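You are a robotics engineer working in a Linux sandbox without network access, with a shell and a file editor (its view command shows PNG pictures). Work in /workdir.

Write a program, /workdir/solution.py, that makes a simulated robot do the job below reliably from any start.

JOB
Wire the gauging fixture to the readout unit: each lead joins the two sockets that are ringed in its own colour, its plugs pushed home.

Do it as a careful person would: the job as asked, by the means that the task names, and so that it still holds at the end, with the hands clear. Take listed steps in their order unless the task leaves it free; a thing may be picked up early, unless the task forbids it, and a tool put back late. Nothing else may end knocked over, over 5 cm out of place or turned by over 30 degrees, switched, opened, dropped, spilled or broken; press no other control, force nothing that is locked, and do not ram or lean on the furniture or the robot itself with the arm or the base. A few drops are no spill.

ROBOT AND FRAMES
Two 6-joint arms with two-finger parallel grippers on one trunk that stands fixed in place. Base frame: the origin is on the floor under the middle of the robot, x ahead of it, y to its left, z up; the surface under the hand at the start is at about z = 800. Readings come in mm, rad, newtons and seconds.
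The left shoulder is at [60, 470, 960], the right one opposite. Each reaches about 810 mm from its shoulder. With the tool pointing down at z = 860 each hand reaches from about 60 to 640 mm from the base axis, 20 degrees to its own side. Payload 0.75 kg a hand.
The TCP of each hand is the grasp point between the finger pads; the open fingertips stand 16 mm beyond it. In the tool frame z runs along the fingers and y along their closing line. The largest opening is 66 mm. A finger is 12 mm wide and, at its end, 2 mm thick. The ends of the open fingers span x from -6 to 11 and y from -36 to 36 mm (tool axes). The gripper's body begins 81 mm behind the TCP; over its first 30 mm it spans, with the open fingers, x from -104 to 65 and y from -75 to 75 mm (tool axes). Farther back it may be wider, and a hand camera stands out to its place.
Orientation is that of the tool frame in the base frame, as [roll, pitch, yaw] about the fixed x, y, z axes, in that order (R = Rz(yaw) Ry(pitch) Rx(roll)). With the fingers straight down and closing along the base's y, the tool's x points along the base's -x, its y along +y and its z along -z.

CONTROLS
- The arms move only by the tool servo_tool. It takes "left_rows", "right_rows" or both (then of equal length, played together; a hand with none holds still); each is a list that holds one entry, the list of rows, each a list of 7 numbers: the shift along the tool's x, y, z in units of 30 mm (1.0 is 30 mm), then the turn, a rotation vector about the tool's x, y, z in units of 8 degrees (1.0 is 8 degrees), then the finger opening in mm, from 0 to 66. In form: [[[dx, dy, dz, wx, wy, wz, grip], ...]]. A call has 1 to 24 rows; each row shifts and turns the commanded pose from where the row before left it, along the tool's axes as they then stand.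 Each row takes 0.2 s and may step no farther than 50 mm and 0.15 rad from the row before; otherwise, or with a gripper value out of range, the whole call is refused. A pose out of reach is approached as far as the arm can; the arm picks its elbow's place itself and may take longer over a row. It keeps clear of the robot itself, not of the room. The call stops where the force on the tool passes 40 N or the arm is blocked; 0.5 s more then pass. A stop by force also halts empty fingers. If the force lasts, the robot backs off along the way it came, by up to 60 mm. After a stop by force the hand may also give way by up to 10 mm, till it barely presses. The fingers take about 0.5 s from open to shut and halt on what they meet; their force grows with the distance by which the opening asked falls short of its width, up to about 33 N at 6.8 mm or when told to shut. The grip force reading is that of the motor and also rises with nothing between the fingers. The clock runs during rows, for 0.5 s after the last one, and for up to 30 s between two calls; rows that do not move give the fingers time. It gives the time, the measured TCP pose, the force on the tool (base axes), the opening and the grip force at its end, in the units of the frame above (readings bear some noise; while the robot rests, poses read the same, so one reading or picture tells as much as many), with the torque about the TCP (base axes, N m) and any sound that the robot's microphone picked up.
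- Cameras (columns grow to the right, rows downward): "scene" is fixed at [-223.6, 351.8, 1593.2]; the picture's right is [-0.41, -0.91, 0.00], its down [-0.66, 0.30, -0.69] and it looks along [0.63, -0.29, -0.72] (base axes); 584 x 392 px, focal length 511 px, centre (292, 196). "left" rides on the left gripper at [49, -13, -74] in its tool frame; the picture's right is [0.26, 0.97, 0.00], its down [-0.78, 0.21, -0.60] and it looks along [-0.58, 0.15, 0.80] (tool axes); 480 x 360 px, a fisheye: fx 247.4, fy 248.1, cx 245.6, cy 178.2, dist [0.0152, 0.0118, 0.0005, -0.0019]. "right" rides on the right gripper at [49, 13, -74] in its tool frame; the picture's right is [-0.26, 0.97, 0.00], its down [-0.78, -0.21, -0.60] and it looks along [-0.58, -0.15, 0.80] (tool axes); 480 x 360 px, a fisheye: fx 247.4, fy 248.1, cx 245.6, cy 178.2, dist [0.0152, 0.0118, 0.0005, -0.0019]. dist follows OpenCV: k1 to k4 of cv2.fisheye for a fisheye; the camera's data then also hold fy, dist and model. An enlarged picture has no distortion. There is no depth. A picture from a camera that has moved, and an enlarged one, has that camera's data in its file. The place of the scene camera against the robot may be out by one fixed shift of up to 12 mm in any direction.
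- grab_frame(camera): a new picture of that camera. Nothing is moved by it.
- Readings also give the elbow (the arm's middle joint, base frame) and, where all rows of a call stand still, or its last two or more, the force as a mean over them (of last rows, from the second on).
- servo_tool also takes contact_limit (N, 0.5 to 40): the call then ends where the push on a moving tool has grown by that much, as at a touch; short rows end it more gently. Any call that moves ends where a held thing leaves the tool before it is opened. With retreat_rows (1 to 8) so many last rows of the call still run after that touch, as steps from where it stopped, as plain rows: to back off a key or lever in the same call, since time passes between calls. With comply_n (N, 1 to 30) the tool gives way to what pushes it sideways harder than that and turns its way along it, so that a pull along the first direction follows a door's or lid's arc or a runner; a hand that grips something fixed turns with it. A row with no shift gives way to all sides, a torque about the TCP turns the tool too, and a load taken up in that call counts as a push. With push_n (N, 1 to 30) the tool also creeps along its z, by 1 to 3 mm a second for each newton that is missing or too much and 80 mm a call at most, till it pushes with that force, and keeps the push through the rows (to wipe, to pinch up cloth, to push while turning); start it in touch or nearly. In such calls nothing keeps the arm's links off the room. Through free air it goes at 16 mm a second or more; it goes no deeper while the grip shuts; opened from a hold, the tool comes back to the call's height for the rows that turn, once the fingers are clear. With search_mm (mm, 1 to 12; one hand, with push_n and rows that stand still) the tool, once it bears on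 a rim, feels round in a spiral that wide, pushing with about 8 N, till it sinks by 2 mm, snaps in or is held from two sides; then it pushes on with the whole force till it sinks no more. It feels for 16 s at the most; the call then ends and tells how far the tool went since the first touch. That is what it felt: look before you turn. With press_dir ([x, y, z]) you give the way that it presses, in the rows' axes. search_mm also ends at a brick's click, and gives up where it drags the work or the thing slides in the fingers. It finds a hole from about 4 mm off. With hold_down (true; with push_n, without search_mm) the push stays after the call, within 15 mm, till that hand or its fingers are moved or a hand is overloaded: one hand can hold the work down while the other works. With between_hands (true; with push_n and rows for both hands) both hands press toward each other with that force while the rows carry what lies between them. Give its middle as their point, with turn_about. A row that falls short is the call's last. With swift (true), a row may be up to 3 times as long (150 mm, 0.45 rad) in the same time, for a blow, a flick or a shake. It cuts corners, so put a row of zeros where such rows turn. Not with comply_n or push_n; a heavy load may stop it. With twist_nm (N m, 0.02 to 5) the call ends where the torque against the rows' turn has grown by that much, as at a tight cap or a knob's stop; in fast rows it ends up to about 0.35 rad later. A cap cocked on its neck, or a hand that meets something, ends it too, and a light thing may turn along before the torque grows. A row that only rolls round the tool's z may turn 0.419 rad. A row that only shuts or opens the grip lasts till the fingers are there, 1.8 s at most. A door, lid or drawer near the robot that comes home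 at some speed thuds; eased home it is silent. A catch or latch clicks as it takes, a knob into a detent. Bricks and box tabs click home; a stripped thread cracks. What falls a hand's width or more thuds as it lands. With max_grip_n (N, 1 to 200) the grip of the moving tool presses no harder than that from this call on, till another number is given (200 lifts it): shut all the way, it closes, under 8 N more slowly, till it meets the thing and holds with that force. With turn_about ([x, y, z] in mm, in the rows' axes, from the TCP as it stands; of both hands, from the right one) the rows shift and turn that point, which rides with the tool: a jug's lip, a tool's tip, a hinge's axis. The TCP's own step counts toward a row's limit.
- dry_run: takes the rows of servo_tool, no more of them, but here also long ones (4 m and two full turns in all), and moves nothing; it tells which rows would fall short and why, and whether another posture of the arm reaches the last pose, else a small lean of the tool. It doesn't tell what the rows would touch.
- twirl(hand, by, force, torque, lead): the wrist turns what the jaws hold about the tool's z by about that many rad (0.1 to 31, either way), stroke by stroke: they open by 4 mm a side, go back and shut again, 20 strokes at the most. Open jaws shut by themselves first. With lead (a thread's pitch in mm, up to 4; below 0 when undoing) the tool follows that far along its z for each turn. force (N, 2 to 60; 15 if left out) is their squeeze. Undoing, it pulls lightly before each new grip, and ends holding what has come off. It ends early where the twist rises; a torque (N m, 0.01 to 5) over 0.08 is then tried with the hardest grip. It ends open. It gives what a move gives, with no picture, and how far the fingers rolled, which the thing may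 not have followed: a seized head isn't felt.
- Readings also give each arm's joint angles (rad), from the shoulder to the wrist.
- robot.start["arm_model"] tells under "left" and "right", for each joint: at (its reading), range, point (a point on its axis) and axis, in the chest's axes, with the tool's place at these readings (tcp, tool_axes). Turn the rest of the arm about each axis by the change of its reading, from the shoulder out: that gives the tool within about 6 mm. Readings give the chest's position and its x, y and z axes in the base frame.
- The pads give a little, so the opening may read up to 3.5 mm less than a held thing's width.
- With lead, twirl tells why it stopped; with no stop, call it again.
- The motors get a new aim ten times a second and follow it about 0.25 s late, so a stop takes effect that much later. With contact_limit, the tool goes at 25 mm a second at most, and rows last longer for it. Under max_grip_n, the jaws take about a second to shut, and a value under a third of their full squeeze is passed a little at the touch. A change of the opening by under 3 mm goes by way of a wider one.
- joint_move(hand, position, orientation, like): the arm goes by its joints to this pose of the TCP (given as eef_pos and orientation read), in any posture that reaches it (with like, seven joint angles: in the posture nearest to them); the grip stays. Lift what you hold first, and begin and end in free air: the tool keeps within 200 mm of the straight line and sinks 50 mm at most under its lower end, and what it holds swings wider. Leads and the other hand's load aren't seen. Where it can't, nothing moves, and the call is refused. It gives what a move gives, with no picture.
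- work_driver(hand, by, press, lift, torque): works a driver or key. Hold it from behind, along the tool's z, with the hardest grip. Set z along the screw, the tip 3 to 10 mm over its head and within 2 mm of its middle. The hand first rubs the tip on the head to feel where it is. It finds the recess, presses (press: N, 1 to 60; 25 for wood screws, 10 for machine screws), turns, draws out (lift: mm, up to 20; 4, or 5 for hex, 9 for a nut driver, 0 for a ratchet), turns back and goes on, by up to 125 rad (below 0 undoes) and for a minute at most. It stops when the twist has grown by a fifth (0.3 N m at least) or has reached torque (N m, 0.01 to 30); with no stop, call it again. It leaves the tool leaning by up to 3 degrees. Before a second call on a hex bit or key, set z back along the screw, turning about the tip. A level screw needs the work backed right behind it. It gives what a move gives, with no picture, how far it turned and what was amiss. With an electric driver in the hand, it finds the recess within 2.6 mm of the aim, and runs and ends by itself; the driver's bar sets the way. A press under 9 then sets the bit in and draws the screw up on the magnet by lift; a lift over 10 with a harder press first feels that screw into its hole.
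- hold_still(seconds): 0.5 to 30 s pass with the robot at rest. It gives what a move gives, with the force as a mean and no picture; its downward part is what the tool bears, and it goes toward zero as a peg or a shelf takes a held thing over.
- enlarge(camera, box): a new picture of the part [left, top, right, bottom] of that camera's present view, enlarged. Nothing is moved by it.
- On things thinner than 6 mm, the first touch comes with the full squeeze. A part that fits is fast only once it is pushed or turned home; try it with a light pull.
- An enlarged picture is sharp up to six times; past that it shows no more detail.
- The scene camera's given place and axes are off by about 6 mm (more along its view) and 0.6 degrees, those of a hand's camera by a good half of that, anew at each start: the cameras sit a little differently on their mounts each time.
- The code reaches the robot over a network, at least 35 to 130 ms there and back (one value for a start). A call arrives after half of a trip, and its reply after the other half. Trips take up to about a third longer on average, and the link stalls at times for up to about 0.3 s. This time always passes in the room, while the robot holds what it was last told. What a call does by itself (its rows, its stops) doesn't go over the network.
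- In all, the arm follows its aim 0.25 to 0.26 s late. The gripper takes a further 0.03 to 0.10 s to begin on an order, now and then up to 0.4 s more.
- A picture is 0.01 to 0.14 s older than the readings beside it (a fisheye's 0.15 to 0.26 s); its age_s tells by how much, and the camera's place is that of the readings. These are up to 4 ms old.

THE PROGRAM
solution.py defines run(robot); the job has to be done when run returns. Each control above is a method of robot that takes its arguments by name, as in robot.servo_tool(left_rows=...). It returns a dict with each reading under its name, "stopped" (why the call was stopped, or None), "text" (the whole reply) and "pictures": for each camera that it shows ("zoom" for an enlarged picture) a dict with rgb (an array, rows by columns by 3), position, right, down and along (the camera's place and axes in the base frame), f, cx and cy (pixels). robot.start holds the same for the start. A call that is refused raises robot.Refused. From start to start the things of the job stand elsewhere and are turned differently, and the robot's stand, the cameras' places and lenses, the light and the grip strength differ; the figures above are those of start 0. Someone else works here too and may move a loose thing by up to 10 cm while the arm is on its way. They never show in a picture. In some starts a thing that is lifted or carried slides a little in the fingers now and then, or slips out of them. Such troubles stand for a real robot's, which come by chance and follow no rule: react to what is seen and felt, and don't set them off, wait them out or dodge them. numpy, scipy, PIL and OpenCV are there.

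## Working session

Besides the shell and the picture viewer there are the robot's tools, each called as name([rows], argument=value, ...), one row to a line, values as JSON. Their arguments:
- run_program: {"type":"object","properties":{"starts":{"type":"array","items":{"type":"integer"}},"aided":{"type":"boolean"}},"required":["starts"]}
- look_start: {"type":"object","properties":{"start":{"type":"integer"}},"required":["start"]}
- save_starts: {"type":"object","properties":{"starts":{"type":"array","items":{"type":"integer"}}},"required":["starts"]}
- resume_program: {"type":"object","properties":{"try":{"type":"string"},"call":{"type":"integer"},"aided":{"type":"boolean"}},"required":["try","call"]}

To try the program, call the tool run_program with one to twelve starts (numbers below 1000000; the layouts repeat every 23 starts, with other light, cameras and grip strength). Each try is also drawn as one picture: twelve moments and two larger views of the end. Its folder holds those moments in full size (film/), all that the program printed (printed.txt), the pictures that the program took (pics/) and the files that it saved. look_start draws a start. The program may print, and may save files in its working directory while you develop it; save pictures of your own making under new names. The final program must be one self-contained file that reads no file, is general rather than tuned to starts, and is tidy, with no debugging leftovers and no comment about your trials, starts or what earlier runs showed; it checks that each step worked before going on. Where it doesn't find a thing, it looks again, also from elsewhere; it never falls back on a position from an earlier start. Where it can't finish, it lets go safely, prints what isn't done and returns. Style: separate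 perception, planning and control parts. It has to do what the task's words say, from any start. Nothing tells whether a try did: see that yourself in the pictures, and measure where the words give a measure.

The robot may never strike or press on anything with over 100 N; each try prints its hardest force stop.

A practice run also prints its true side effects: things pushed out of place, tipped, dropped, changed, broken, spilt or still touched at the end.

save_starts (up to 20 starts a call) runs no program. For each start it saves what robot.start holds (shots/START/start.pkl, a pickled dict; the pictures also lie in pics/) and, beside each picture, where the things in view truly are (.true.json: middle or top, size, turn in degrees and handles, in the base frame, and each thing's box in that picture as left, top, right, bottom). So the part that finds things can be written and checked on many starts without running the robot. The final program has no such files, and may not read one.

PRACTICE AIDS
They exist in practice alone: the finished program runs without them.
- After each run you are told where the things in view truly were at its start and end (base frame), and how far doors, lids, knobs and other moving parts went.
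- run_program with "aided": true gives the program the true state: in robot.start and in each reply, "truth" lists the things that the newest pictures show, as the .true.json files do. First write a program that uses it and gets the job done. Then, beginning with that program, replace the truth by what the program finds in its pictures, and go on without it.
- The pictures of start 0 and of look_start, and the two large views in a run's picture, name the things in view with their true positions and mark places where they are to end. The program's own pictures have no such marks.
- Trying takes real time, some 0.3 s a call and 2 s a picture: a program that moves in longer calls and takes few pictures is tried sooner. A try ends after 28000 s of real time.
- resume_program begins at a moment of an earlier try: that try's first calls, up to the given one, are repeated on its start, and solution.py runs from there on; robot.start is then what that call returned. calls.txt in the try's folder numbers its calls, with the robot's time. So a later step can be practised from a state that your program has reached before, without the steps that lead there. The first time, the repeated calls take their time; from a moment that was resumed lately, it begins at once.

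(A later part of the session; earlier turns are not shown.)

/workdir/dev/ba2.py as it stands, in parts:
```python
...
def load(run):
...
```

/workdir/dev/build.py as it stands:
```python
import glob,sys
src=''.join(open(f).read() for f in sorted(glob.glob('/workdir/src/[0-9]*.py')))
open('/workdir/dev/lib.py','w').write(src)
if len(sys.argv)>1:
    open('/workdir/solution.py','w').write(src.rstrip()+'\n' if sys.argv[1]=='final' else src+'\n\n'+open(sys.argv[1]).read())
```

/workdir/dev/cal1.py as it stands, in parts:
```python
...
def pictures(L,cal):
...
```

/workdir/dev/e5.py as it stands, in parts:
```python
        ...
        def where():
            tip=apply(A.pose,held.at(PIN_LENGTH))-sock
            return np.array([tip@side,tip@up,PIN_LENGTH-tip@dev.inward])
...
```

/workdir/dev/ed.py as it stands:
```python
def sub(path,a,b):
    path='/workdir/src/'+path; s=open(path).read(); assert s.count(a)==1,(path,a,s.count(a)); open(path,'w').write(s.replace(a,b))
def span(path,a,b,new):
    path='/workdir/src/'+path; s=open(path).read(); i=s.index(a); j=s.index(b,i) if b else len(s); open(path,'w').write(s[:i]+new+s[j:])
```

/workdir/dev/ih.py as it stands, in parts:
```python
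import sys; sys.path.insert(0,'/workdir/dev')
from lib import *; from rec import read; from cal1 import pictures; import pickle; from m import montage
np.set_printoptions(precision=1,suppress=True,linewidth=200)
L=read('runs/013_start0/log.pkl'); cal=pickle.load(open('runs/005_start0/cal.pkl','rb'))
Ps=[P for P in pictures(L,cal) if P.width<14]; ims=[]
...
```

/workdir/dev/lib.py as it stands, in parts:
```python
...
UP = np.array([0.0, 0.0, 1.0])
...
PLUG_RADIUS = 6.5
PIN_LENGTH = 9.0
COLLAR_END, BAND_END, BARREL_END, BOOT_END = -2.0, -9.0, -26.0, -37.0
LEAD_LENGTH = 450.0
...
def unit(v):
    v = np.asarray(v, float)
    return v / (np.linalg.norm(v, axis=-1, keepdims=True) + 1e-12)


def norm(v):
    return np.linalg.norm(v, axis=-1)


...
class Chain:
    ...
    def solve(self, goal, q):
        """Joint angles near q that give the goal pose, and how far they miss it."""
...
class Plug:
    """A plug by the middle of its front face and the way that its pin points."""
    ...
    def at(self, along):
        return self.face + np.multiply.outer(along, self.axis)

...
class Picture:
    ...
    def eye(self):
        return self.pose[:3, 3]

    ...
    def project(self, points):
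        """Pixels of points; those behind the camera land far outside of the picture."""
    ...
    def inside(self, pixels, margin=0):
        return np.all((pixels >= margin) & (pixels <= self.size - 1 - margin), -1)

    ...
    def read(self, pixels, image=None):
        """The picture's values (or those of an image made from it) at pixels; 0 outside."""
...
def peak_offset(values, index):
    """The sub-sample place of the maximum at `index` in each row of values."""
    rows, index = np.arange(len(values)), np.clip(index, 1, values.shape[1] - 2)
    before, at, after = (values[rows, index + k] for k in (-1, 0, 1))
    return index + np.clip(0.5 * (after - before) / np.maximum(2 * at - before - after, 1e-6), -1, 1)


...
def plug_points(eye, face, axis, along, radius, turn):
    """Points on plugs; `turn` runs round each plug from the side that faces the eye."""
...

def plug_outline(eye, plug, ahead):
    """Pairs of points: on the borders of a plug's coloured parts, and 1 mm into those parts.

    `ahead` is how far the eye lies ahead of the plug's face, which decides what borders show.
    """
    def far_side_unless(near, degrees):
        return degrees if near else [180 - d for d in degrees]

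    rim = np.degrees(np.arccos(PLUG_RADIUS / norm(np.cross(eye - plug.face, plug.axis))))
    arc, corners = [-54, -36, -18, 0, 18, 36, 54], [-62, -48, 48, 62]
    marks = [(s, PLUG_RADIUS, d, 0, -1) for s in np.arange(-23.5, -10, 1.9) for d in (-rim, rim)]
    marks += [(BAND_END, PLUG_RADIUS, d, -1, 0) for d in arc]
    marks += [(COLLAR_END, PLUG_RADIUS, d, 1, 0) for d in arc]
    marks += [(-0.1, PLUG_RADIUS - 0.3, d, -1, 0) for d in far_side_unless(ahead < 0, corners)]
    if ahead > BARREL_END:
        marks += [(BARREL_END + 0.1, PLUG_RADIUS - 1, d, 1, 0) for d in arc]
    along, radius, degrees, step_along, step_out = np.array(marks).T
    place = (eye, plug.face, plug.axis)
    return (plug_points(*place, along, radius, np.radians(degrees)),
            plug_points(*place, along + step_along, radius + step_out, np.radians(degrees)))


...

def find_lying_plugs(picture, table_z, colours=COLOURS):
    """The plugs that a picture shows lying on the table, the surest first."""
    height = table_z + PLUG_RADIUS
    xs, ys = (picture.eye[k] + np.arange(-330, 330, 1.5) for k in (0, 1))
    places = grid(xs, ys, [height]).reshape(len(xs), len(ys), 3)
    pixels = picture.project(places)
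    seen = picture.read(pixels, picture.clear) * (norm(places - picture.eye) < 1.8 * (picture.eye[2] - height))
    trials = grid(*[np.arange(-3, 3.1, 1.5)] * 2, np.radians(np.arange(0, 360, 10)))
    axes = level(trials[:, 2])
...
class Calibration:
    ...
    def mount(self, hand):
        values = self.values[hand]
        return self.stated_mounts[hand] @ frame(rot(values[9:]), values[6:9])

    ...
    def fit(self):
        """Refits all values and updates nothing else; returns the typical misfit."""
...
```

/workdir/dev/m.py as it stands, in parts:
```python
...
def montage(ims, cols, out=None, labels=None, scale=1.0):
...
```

View /workdir/view/a.png

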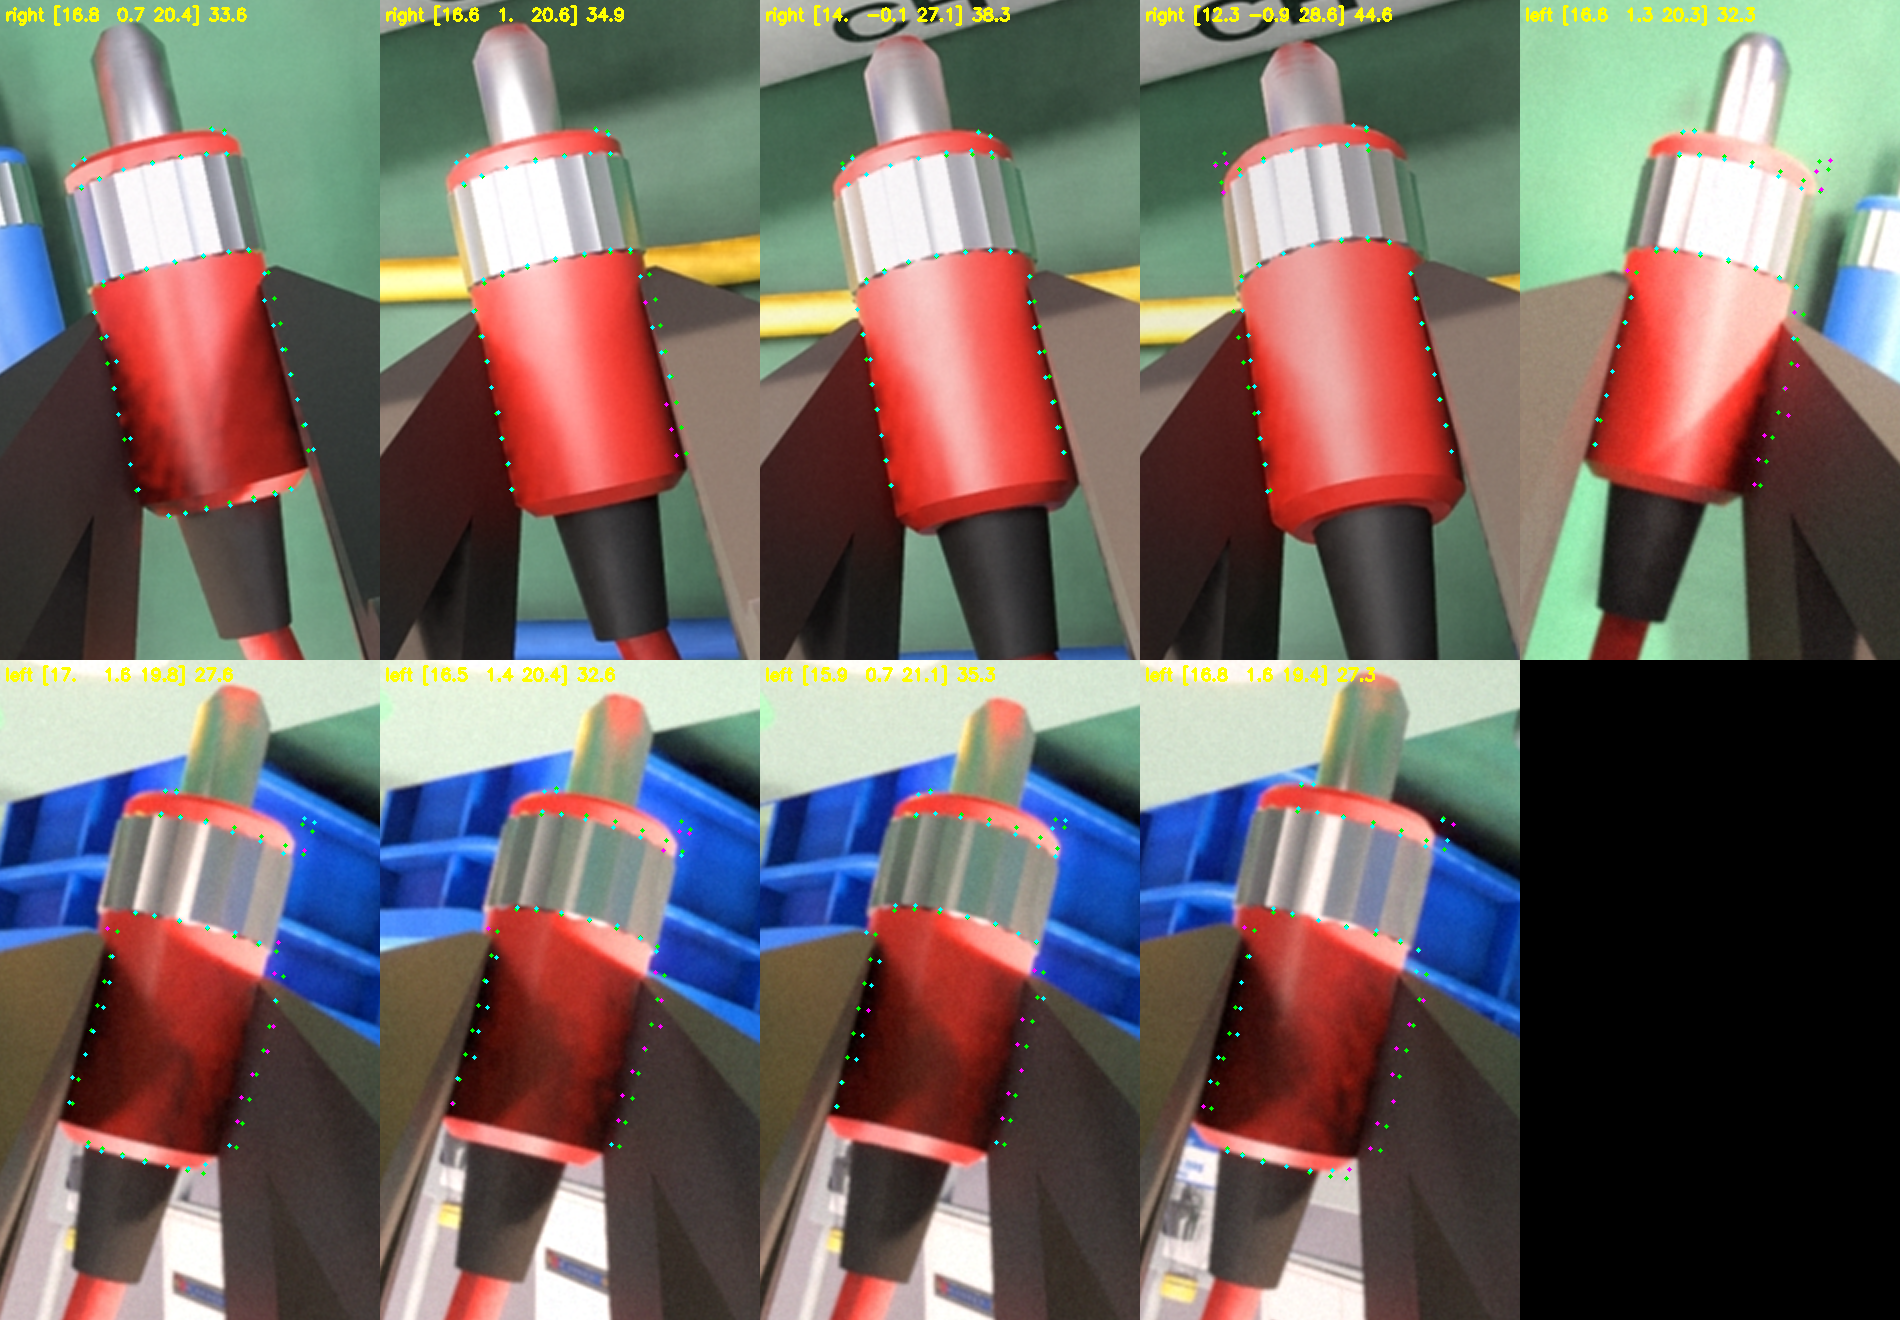

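```bash
cd /workdir; cat > dev/prof.py <<'E'
import sys; sys.path.insert(0,'/workdir/dev')
from lib import *; from rec import read; from cal1 import pictures; import pickle; from m import montage
np.set_printoptions(precision=1,suppress=True,linewidth=200)
L=read('runs/008_start0/log.pkl'); cal=pickle.load(open('runs/005_start0/cal.pkl','rb'))
Ps=[P for P in pictures(L,cal) if P.dist is None and P.width>20]; ims=[]
for P in [Ps[0],Ps[1],Ps[5]]:
    p=find_lying_plugs(P,cal.table_z,['red'])[0]; print(P.n,p,(P.eye-p.face)@p.axis,norm(np.cross(P.eye-p.face,p.axis)))
    side=unit(np.cross(p.axis,P.eye-p.face)); k=32
    S,R=np.meshgrid(np.arange(-42,12,1/k),np.arange(-9,9,1/k))
    im=P.read(P.project(p.at(S)+R[...,None]*side),P.rgb.astype(np.float32))[...,::-1].astype(np.uint8).copy()
    for s in range(-42,12):
        cv2.line(im,((s+42)*k,9*k-(8 if s%5 else 20)),((s+42)*k,9*k+(8 if s%5 else 20)),(0,255,255),1)
        if s%5==0:
            cv2.putText(im,str(s),((s+42)*k,14),0,.5,(0,0,0),1)
            for r in range(-8,9): cv2.line(im,((s+42)*k-6,(r+9)*k),((s+42)*k+6,(r+9)*k),(255,255,0),1)
    ims.append(im)
montage(ims,1,'view/a.png')
E
python dev/prof.py
```

```text
5 Plug(colour='red', face=array([ 296.8, -139.7,  807.1]), axis=array([-0., -1., -0.]), score=np.float32(0.94647205)) -21.63845949531703 136.5463465580692
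10 Plug(colour='red', face=array([ 296.8, -139.8,  807. ]), axis=array([-0., -1., -0.]), score=np.float32(0.8938075)) -20.310701193161478 102.21974284192605
51 Plug(colour='red', face=array([297.2, 378.3, 807. ]), axis=array([ 0.,  1., -0.]), score=np.float32(0.70224994)) -23.394574209841522 89.49084110796262
```

View /workdir/view/a.png

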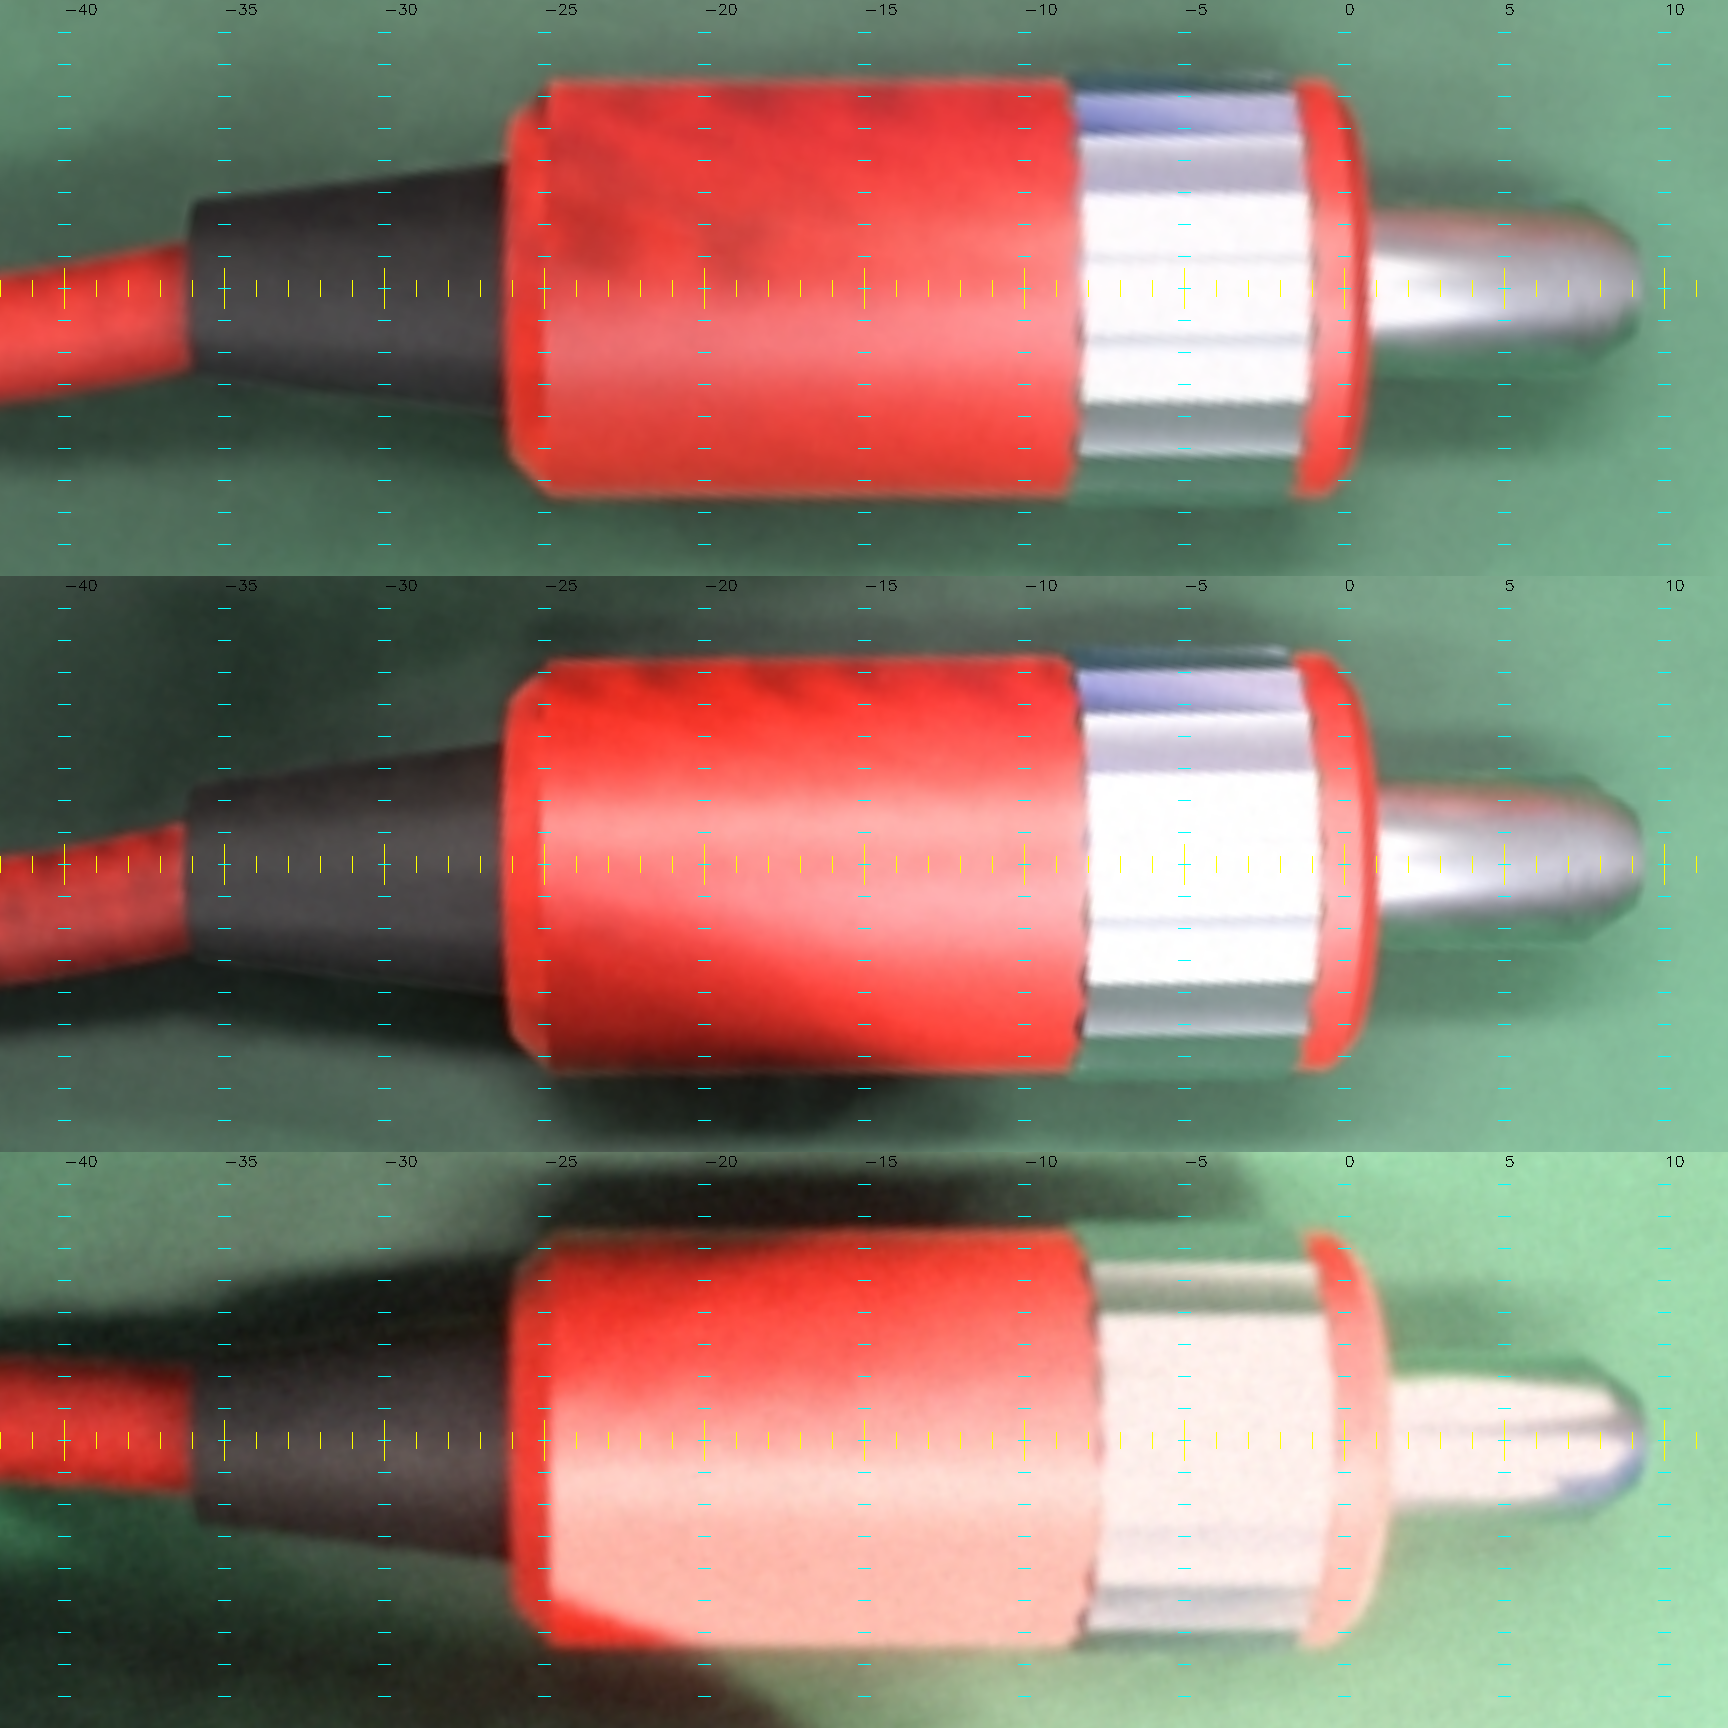

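```bash
cd /workdir; python - <<'E'
import sys; sys.path.insert(0,'dev')
from ed import *
sub('10_geometry.py',"-2.0, -9.0, -26.0, -37.0","-1.8, -8.8, -26.0, -36.0")
span('24_plugs.py',"def plug_outline","def find_lying_plugs",'''def outline_marks(eye, plug, held):
    """Marks on the borders of a plug's parts that show well from the eye.

    Each is: along, radius, turn (degrees), a step along and a step outward that lead into the
    part, and whether that part is the black boot. Fingers shade a held plug's flanks.
    """
    ahead = (eye - plug.face) @ plug.axis
    rim = np.degrees(np.arccos(PLUG_RADIUS / norm(np.cross(eye - plug.face, plug.axis))))
    arc = np.arange(-60, 61, 15)
    flanks = [-1.2, -9.6] if held else [-1.2, *np.arange(-23.5, -10, 2.2)]
    marks = [(s, PLUG_RADIUS, d, 0, -1, 0) for s in flanks for d in (-rim, rim)]
    marks += [(-25.4, 5.9, d, 0.7, -0.7, 0) for d in (-rim, rim)]
    marks += [(-0.35, 6.1, d, -0.7, -0.7, 0) for d in (-rim, rim)]
    marks += [(s, 4 + 0.17 * (s - BARREL_END), d, 0, -1, 1) for s in (-28, -31, -34) for d in (-rim, rim)]
    marks += [(0, 5.7, d, -1, 0, 0) for d in (arc[1:-1] if ahead < 0 else (-135, -120, 120, 135))]
    marks += [(COLLAR_END, 6.6, d, 1, 0, 0) for d in arc]
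    marks += [(BAND_END, 6.6, d, -1, 0, 0) for d in arc]
    marks += [(BARREL_END, 5.3 if ahead > BARREL_END else 4.0, d, 1, 0, 0) for d in arc[1:-1]]
    marks += [(BOOT_END, 2.3 if ahead > BOOT_END else 2.0, d, -1, 0, 0) for d in (-25, 0, 25)]
    return np.array(marks, float).T


def outline_pixels(picture, plug, marks, inward=0):
    along, radius = marks[0] + inward * marks[3], marks[1] + inward * marks[4]
    return picture.project(plug_points(picture.eye, plug.face, plug.axis, along, radius, np.radians(marks[2])))


def outline_edges(picture, plug, marks, reach):
    """The edges near a plug's outline: pixels, inward normals, pixels per mm, validity."""
    edge = outline_pixels(picture, plug, marks)
    normals = unit(outline_pixels(picture, plug, marks, 1) - edge)
    scale = picture.focal[0] / norm(plug.face - picture.eye)
    span = max(reach * scale, 1.5) + 1.5
    steps = np.linspace(-span, span, 2 * int(2 * span) + 1)
    pixels = edge[:, None] + steps[:, None] * normals[:, None]
    profile = np.where(marks[5][:, None], -0.6 * picture.read(pixels, picture.brightness),
                       picture.read(pixels, picture.chroma[plug.colour]))
    rise = profile[:, 4:] - profile[:, :-4]
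    index = (rise * (1 - 0.4 * (steps[2:-2] / span) ** 2)).argmax(1)
    offset = steps[2] + peak_offset(rise, index) * (steps[1] - steps[0])
    valid = (rise.max(1) > 6) & (index > 0) & (index < rise.shape[1] - 1) & picture.inside(edge, span)
    return edge + offset[:, None] * normals, normals, scale, valid


def fit_plug(picture, start, expected, up, spreads, held=False):
    """Fits a plug's outline to a picture, beginning at `start`.

    `spreads` tell how far it may be from `expected`: along its axis, sideways and toward `up`
    (mm), and turned sideways and upward (rad). The score is the share of edges that fit.
    """
    side = unit(np.cross(up, expected.axis))
    basis = np.array([expected.axis, side, np.cross(expected.axis, side)])
    middle, spreads = BARREL_END / 2, np.array(spreads, float)

    def plug_of(values):
        axis = unit(expected.axis + np.tan(values[3:]) @ basis[1:])
        return Plug(start.colour, expected.at(middle) + values[:3] @ basis - middle * axis, axis)

    def misfits(values):
        return ((outline_pixels(picture, plug_of(values), marks) - edges) * normals).sum(1)

    turned = basis @ start.axis
    values = np.r_[basis @ (start.at(middle) - expected.at(middle)), np.arctan2(turned[1:], turned[0])]
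    for reach in (1.6, 1.2, 0.8, 0.5):
        marks = outline_marks(picture.eye, plug_of(values), held)
        edges, normals, scale, valid = outline_edges(picture, plug_of(values), marks, reach)
        noise = 0.3 + 0.07 * scale
        for _ in range(3):
            base = misfits(values)
            slopes = np.array([(misfits(values + step) - base) * 1e3 for step in np.eye(5) * 1e-3]).T
            weights = valid / (1 + (base / (0.4 + 0.4 * reach * scale)) ** 2) ** 2 / noise ** 2
            normal = slopes.T @ (slopes * weights[:, None]) + np.diag(spreads ** -2)
            values = values - np.linalg.solve(normal, slopes.T @ (weights * base) + values / spreads ** 2)
    plug = plug_of(values)
    plug.score = float(np.mean(valid & (np.abs(misfits(values)) < 0.5 + 0.25 * scale)))
    return plug


''')
E
python dev/build.py; cat > dev/ih.py <<'E'
import sys; sys.path.insert(0,'/workdir/dev')
from lib import *; from rec import read; from cal1 import pictures; import pickle; from m import montage
np.set_printoptions(precision=1,suppress=True,linewidth=200)
cal=pickle.load(open('runs/005_start0/cal.pkl','rb'))
for run in('008','010','012','013'):
    L=read('runs/%s_start0/log.pkl'%run); Ps=[P for P in pictures(L,cal) if P.dist is None]
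    for P in Ps:
        if P.width>20:
            for p in find_lying_plugs(P,cal.table_z):
                f=fit_plug(P,p,p,UP,[5,5,10,.3,.3]); print(run,P.n,P.hand,p.colour,round(p.score,2),round(f.score,2),'dz %.2f pitch %.1f'%(f.at(-13)[2]-cal.table_z-6.5,np.degrees(f.axis[2])))
L=read('runs/013_start0/log.pkl'); last=None
for P in [P for P in pictures(L,cal) if P.width<14]:
    if last is None or P.hand!=hand: last=Plug('red',np.array([16.8,0,20.5]),np.array([np.cos(.54),0,np.sin(.54)]))
    hand=P.hand; P.pose=cal.mount(P.hand); e=Plug('red',last.face*[1,0,1],unit(last.axis*[1,0,1]))
    h=fit_plug(P,last,e,np.array([0,0,-1.]),[5,2,5,.05,.3],True); last=h
    print(hand,h.face,h.at(-13),'%.1f %.1f %.2f'%(np.degrees(np.arctan2(h.axis[2],h.axis[0])),np.degrees(h.axis[1]),h.score))
E
python dev/ih.py
```

```text
008 5 right red 0.92 0.97 dz -0.11 pitch 0.3
008 10 right red 0.85 0.95 dz -0.43 pitch 0.2
008 46 left red 0.82 0.95 dz -0.33 pitch 0.5
008 51 left red 0.74 0.92 dz -0.53 pitch 0.7
010 6 right red 0.92 0.95 dz -0.13 pitch 0.4
010 149 left red 0.89 0.98 dz -0.01 pitch 0.3
012 6 right red 0.92 0.95 dz -0.13 pitch 0.4
012 102 left red 0.77 0.93 dz 0.13 pitch 0.5
013 6 right red 0.91 0.97 dz -0.02 pitch 0.3
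013 132 left red 0.79 0.93 dz 0.10 pitch 0.9
right [17.1  0.7 20.3] [ 5.8  0.7 13.9] 29.8 0.0 0.96
right [17.   0.7 21. ] [ 5.6  0.6 14.7] 28.8 0.6 0.63
right [17.1  0.8 20.3] [ 5.8  0.7 13.8] 30.1 0.6 0.96
right [16.9  0.8 20.7] [ 5.8  0.7 14. ] 31.4 0.4 0.94
right [16.5  0.8 21.3] [ 5.7  0.7 14.1] 33.4 0.4 0.96
right [15.2  0.6 23. ] [ 5.2  0.7 14.7] 40.0 -0.2 0.92
right [15.1  0.7 23.1] [ 5.2  0.7 14.7] 40.4 0.1 0.90
right [13.3  0.3 24.9] [ 4.7  0.6 15.2] 48.6 -1.3 0.86
right [13.4  0.2 24.9] [ 4.6  0.6 15.3] 47.4 -1.6 0.88
right [13.   0.3 25. ] [ 4.5  0.6 15.2] 49.3 -1.3 0.88
right [13.  -0.1 24.9] [ 4.5  0.3 15.1] 48.9 -1.8 0.78
right [13.  -0.2 24.8] [ 4.5  0.3 15. ] 49.3 -2.1 0.69
left [16.   0.1 21.6] [ 4.8  0.1 15. ] 30.7 -0.1 0.94
left [16.7 -0.1 20.3] [ 5.   0.  14.6] 25.7 -0.7 0.71
left [16.7 -0.1 20.3] [ 5.  -0.  14.7] 25.7 -0.4 0.94
left [16.4  0.1 21.1] [ 4.8  0.1 15.1] 27.5 -0.0 0.90
left [16.3  0.1 21.3] [ 4.8  0.1 15.1] 28.1 0.2 0.98
left [16.   0.1 21.9] [ 4.7  0.1 15.6] 29.4 -0.0 0.86
left [15.6  0.1 22.4] [ 4.5  0.1 15.7] 31.1 0.0 0.90
left [16.5 -0.3 20.2] [ 4.7 -0.1 14.7] 25.3 -0.9 0.90
left [16.6 -0.1 19.9] [ 4.8  0.  14.5] 24.6 -0.6 0.88
left [15.9  0.  21.2] [ 4.4  0.  15.1] 28.1 -0.2 0.94
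left [15.1 -0.1 22. ] [ 4.   0.1 15.4] 30.8 -0.6 0.90
left [14.6  0.  23. ] [ 3.8  0.1 15.8] 33.6 -0.4 0.86
```

```bash
cd /workdir; ls; wc -l src/*; cat src/10_geometry.py
```

```text
dev
pics
runs
shots
solution.py
src
start0
view
  191 src/10_geometry.py
  122 src/20_picture.py
  139 src/22_sockets.py
  197 src/24_plugs.py
   97 src/30_calibration.py
   50 src/40_planning.py
  156 src/50_control.py
  952 total
"""Wires the gauging fixture to the readout unit with the four coloured leads.

The hand cameras find the ringed sockets, and the same sightings calibrate the arms. Then each
plug is found, picked up with its pin in view of the camera, measured in the fingers, lined up
with the socket of its colour, pushed home and checked.

Parts: geometry, perception, calibration, planning, control and the job. Units: mm, rad, N.
"""
import itertools
from dataclasses import dataclass, field

import cv2
import numpy as np
from scipy.optimize import least_squares, linear_sum_assignment
from scipy.spatial.transform import Rotation

# ======================================================================================
# Geometry
# ======================================================================================

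HANDS = ("left", "right")
COLOURS = ("red", "yellow", "green", "blue")
UP = np.array([0.0, 0.0, 1.0])
TABLE_Z = 800.0

# A plug along its axis, measured from the face that meets the socket; the pin points to plus.
PLUG_RADIUS = 6.5
PIN_LENGTH = 9.0
COLLAR_END, BAND_END, BARREL_END, BOOT_END = -1.8, -8.8, -26.0, -36.0
LEAD_LENGTH = 450.0

# Cross sections of a finger in the tool frame: z, the span in x, the span in y from its pad.
FINGER = ((15.7, (-2.5, 7.5), (0, 1.7)), (-20, (-15.2, 14.7), (3.5, 17.7)),
          (-35, (-20, 24), (2, 20)), (-50, (-26, 31), (1, 21)), (-66, (-26, 31), (1, 21)))

RING_RADIUS, SOCKET_PITCH = 14.0, 40.0
SOCKET_HEIGHT = {"fixture": 67.0, "readout": 29.5}


def unit(v):
    v = np.asarray(v, float)
    return v / (np.linalg.norm(v, axis=-1, keepdims=True) + 1e-12)


def norm(v):
    return np.linalg.norm(v, axis=-1)


def rot(vector):
    return cv2.Rodrigues(np.asarray(vector, float))[0]


def rotvec(matrix):
    return Rotation.from_matrix(matrix).as_rotvec()


def frame(rotation, position):
    pose = np.eye(4)
    pose[:3, :3], pose[:3, 3] = rotation, position
    return pose


def inverse(pose):
    return frame(pose[:3, :3].T, -pose[:3, :3].T @ pose[:3, 3])


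def apply(pose, points):
    return np.asarray(points, float) @ pose[:3, :3].T + pose[:3, 3]


def shifted(pose, shift):
    return frame(pose[:3, :3], pose[:3, 3] + shift)


def level(heading):
    """The horizontal unit vector(s) of a heading."""
    heading = np.asarray(heading, float)
    return np.stack([np.cos(heading), np.sin(heading), 0 * heading], -1)


def angle_between(a, b):
    return float(np.arccos(np.clip(unit(a) @ unit(b), -1, 1)))


def wrap(angle):
    return (angle + np.pi) % (2 * np.pi) - np.pi


def grid(*axes):
    """All combinations of the given values, one to a row."""
    return np.stack(np.meshgrid(*axes, indexing="ij"), -1).reshape(-1, len(axes))


def finger_corners(width, side):
    """The four corners of each cross section of one finger, from its tip backward."""
    corners = np.array([grid(xs, ys, [z]) for z, xs, ys in FINGER])
    return (corners + [0, width / 2, 0]) * [1, side, 1]


class Chain:
    """Kinematics of one arm, in terms of its six moving joints."""

    JOINTS = [0, 1, 3, 4, 5, 6]
    WEIGHT = np.array([1, 1, 1, 200, 200, 200.0])

    def __init__(self, start, hand):
        model = start["arm_model"][hand]
        chest = frame(np.array(start["chest axes"]).T, start["chest position"])
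        self.home = np.array(model["at"])[self.JOINTS]
        self.points = apply(chest, np.array(model["point"])[self.JOINTS])
        self.axes = unit(np.array(model["axis"])[self.JOINTS] @ chest[:3, :3].T)
        tool_axes = Rotation.from_matrix(np.array(model["tool_axes"]).T).as_matrix()
        self.tool = chest @ frame(tool_axes, model["tcp"])
        self.shoulder = self.points[1]

    def links(self, q):
        """The tool's pose, the joints' axes and a point on each."""
        turn, shift, axes, points = np.eye(3), np.zeros(3), [], []
        for axis, point, angle in zip(self.axes, self.points, q - self.home):
            axes.append(turn @ axis)
            points.append(turn @ point + shift)
            turn = turn @ rot(axis * angle)
            shift = points[-1] - turn @ point
        return frame(turn, shift) @ self.tool, np.array(axes), np.array(points)

    def pose(self, q):
        return self.links(q)[0]

    def jacobian(self, q):
        pose, axes, points = self.links(q)
        return pose, np.vstack([np.cross(axes, pose[:3, 3] - points).T, axes.T])

    def solve(self, goal, q):
        """Joint angles near q that give the goal pose, and how far they miss it."""
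        q, miss = np.array(q, float), np.inf
        for _ in range(40):
            pose, jacobian = self.jacobian(q)
            turn = rotvec(goal[:3, :3] @ pose[:3, :3].T)
            error = np.r_[goal[:3, 3] - pose[:3, 3], turn] * self.WEIGHT
            miss = norm(error)
            if miss < 0.005:
                break
            jacobian = jacobian * self.WEIGHT[:, None]
            damping = min(miss, 30.0) * 5 * np.eye(6)
            step = np.linalg.solve(jacobian.T @ jacobian + damping, jacobian.T @ error)
            q += step * min(1.0, 0.5 / np.abs(step).max())
        return q, miss


@dataclass
class Device:
    """The fixture (sockets on top) or the readout (sockets in front): a row of four sockets."""

    kind: str
    middle: np.ndarray
    yaw: float
    colours: tuple = ()

    @property
    def row(self):
        return level(self.yaw + np.pi / 2)

    @property
    def inward(self):
        """The way that a plug goes in."""
        return -UP if self.kind == "fixture" else level(self.yaw)

    @property
    def sockets(self):
        return self.middle + np.outer((np.arange(4) - 1.5) * SOCKET_PITCH, self.row)

    def socket(self, colour):
        return self.sockets[self.colours.index(colour)]


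@dataclass
class Plug:
    """A plug by the middle of its front face and the way that its pin points."""

    colour: str
    face: np.ndarray
    axis: np.ndarray
    score: float = 0.0

    def at(self, along):
        return self.face + np.multiply.outer(along, self.axis)

    def moved(self, pose):
        return Plug(self.colour, apply(pose, self.face), pose[:3, :3] @ self.axis, self.score)
```

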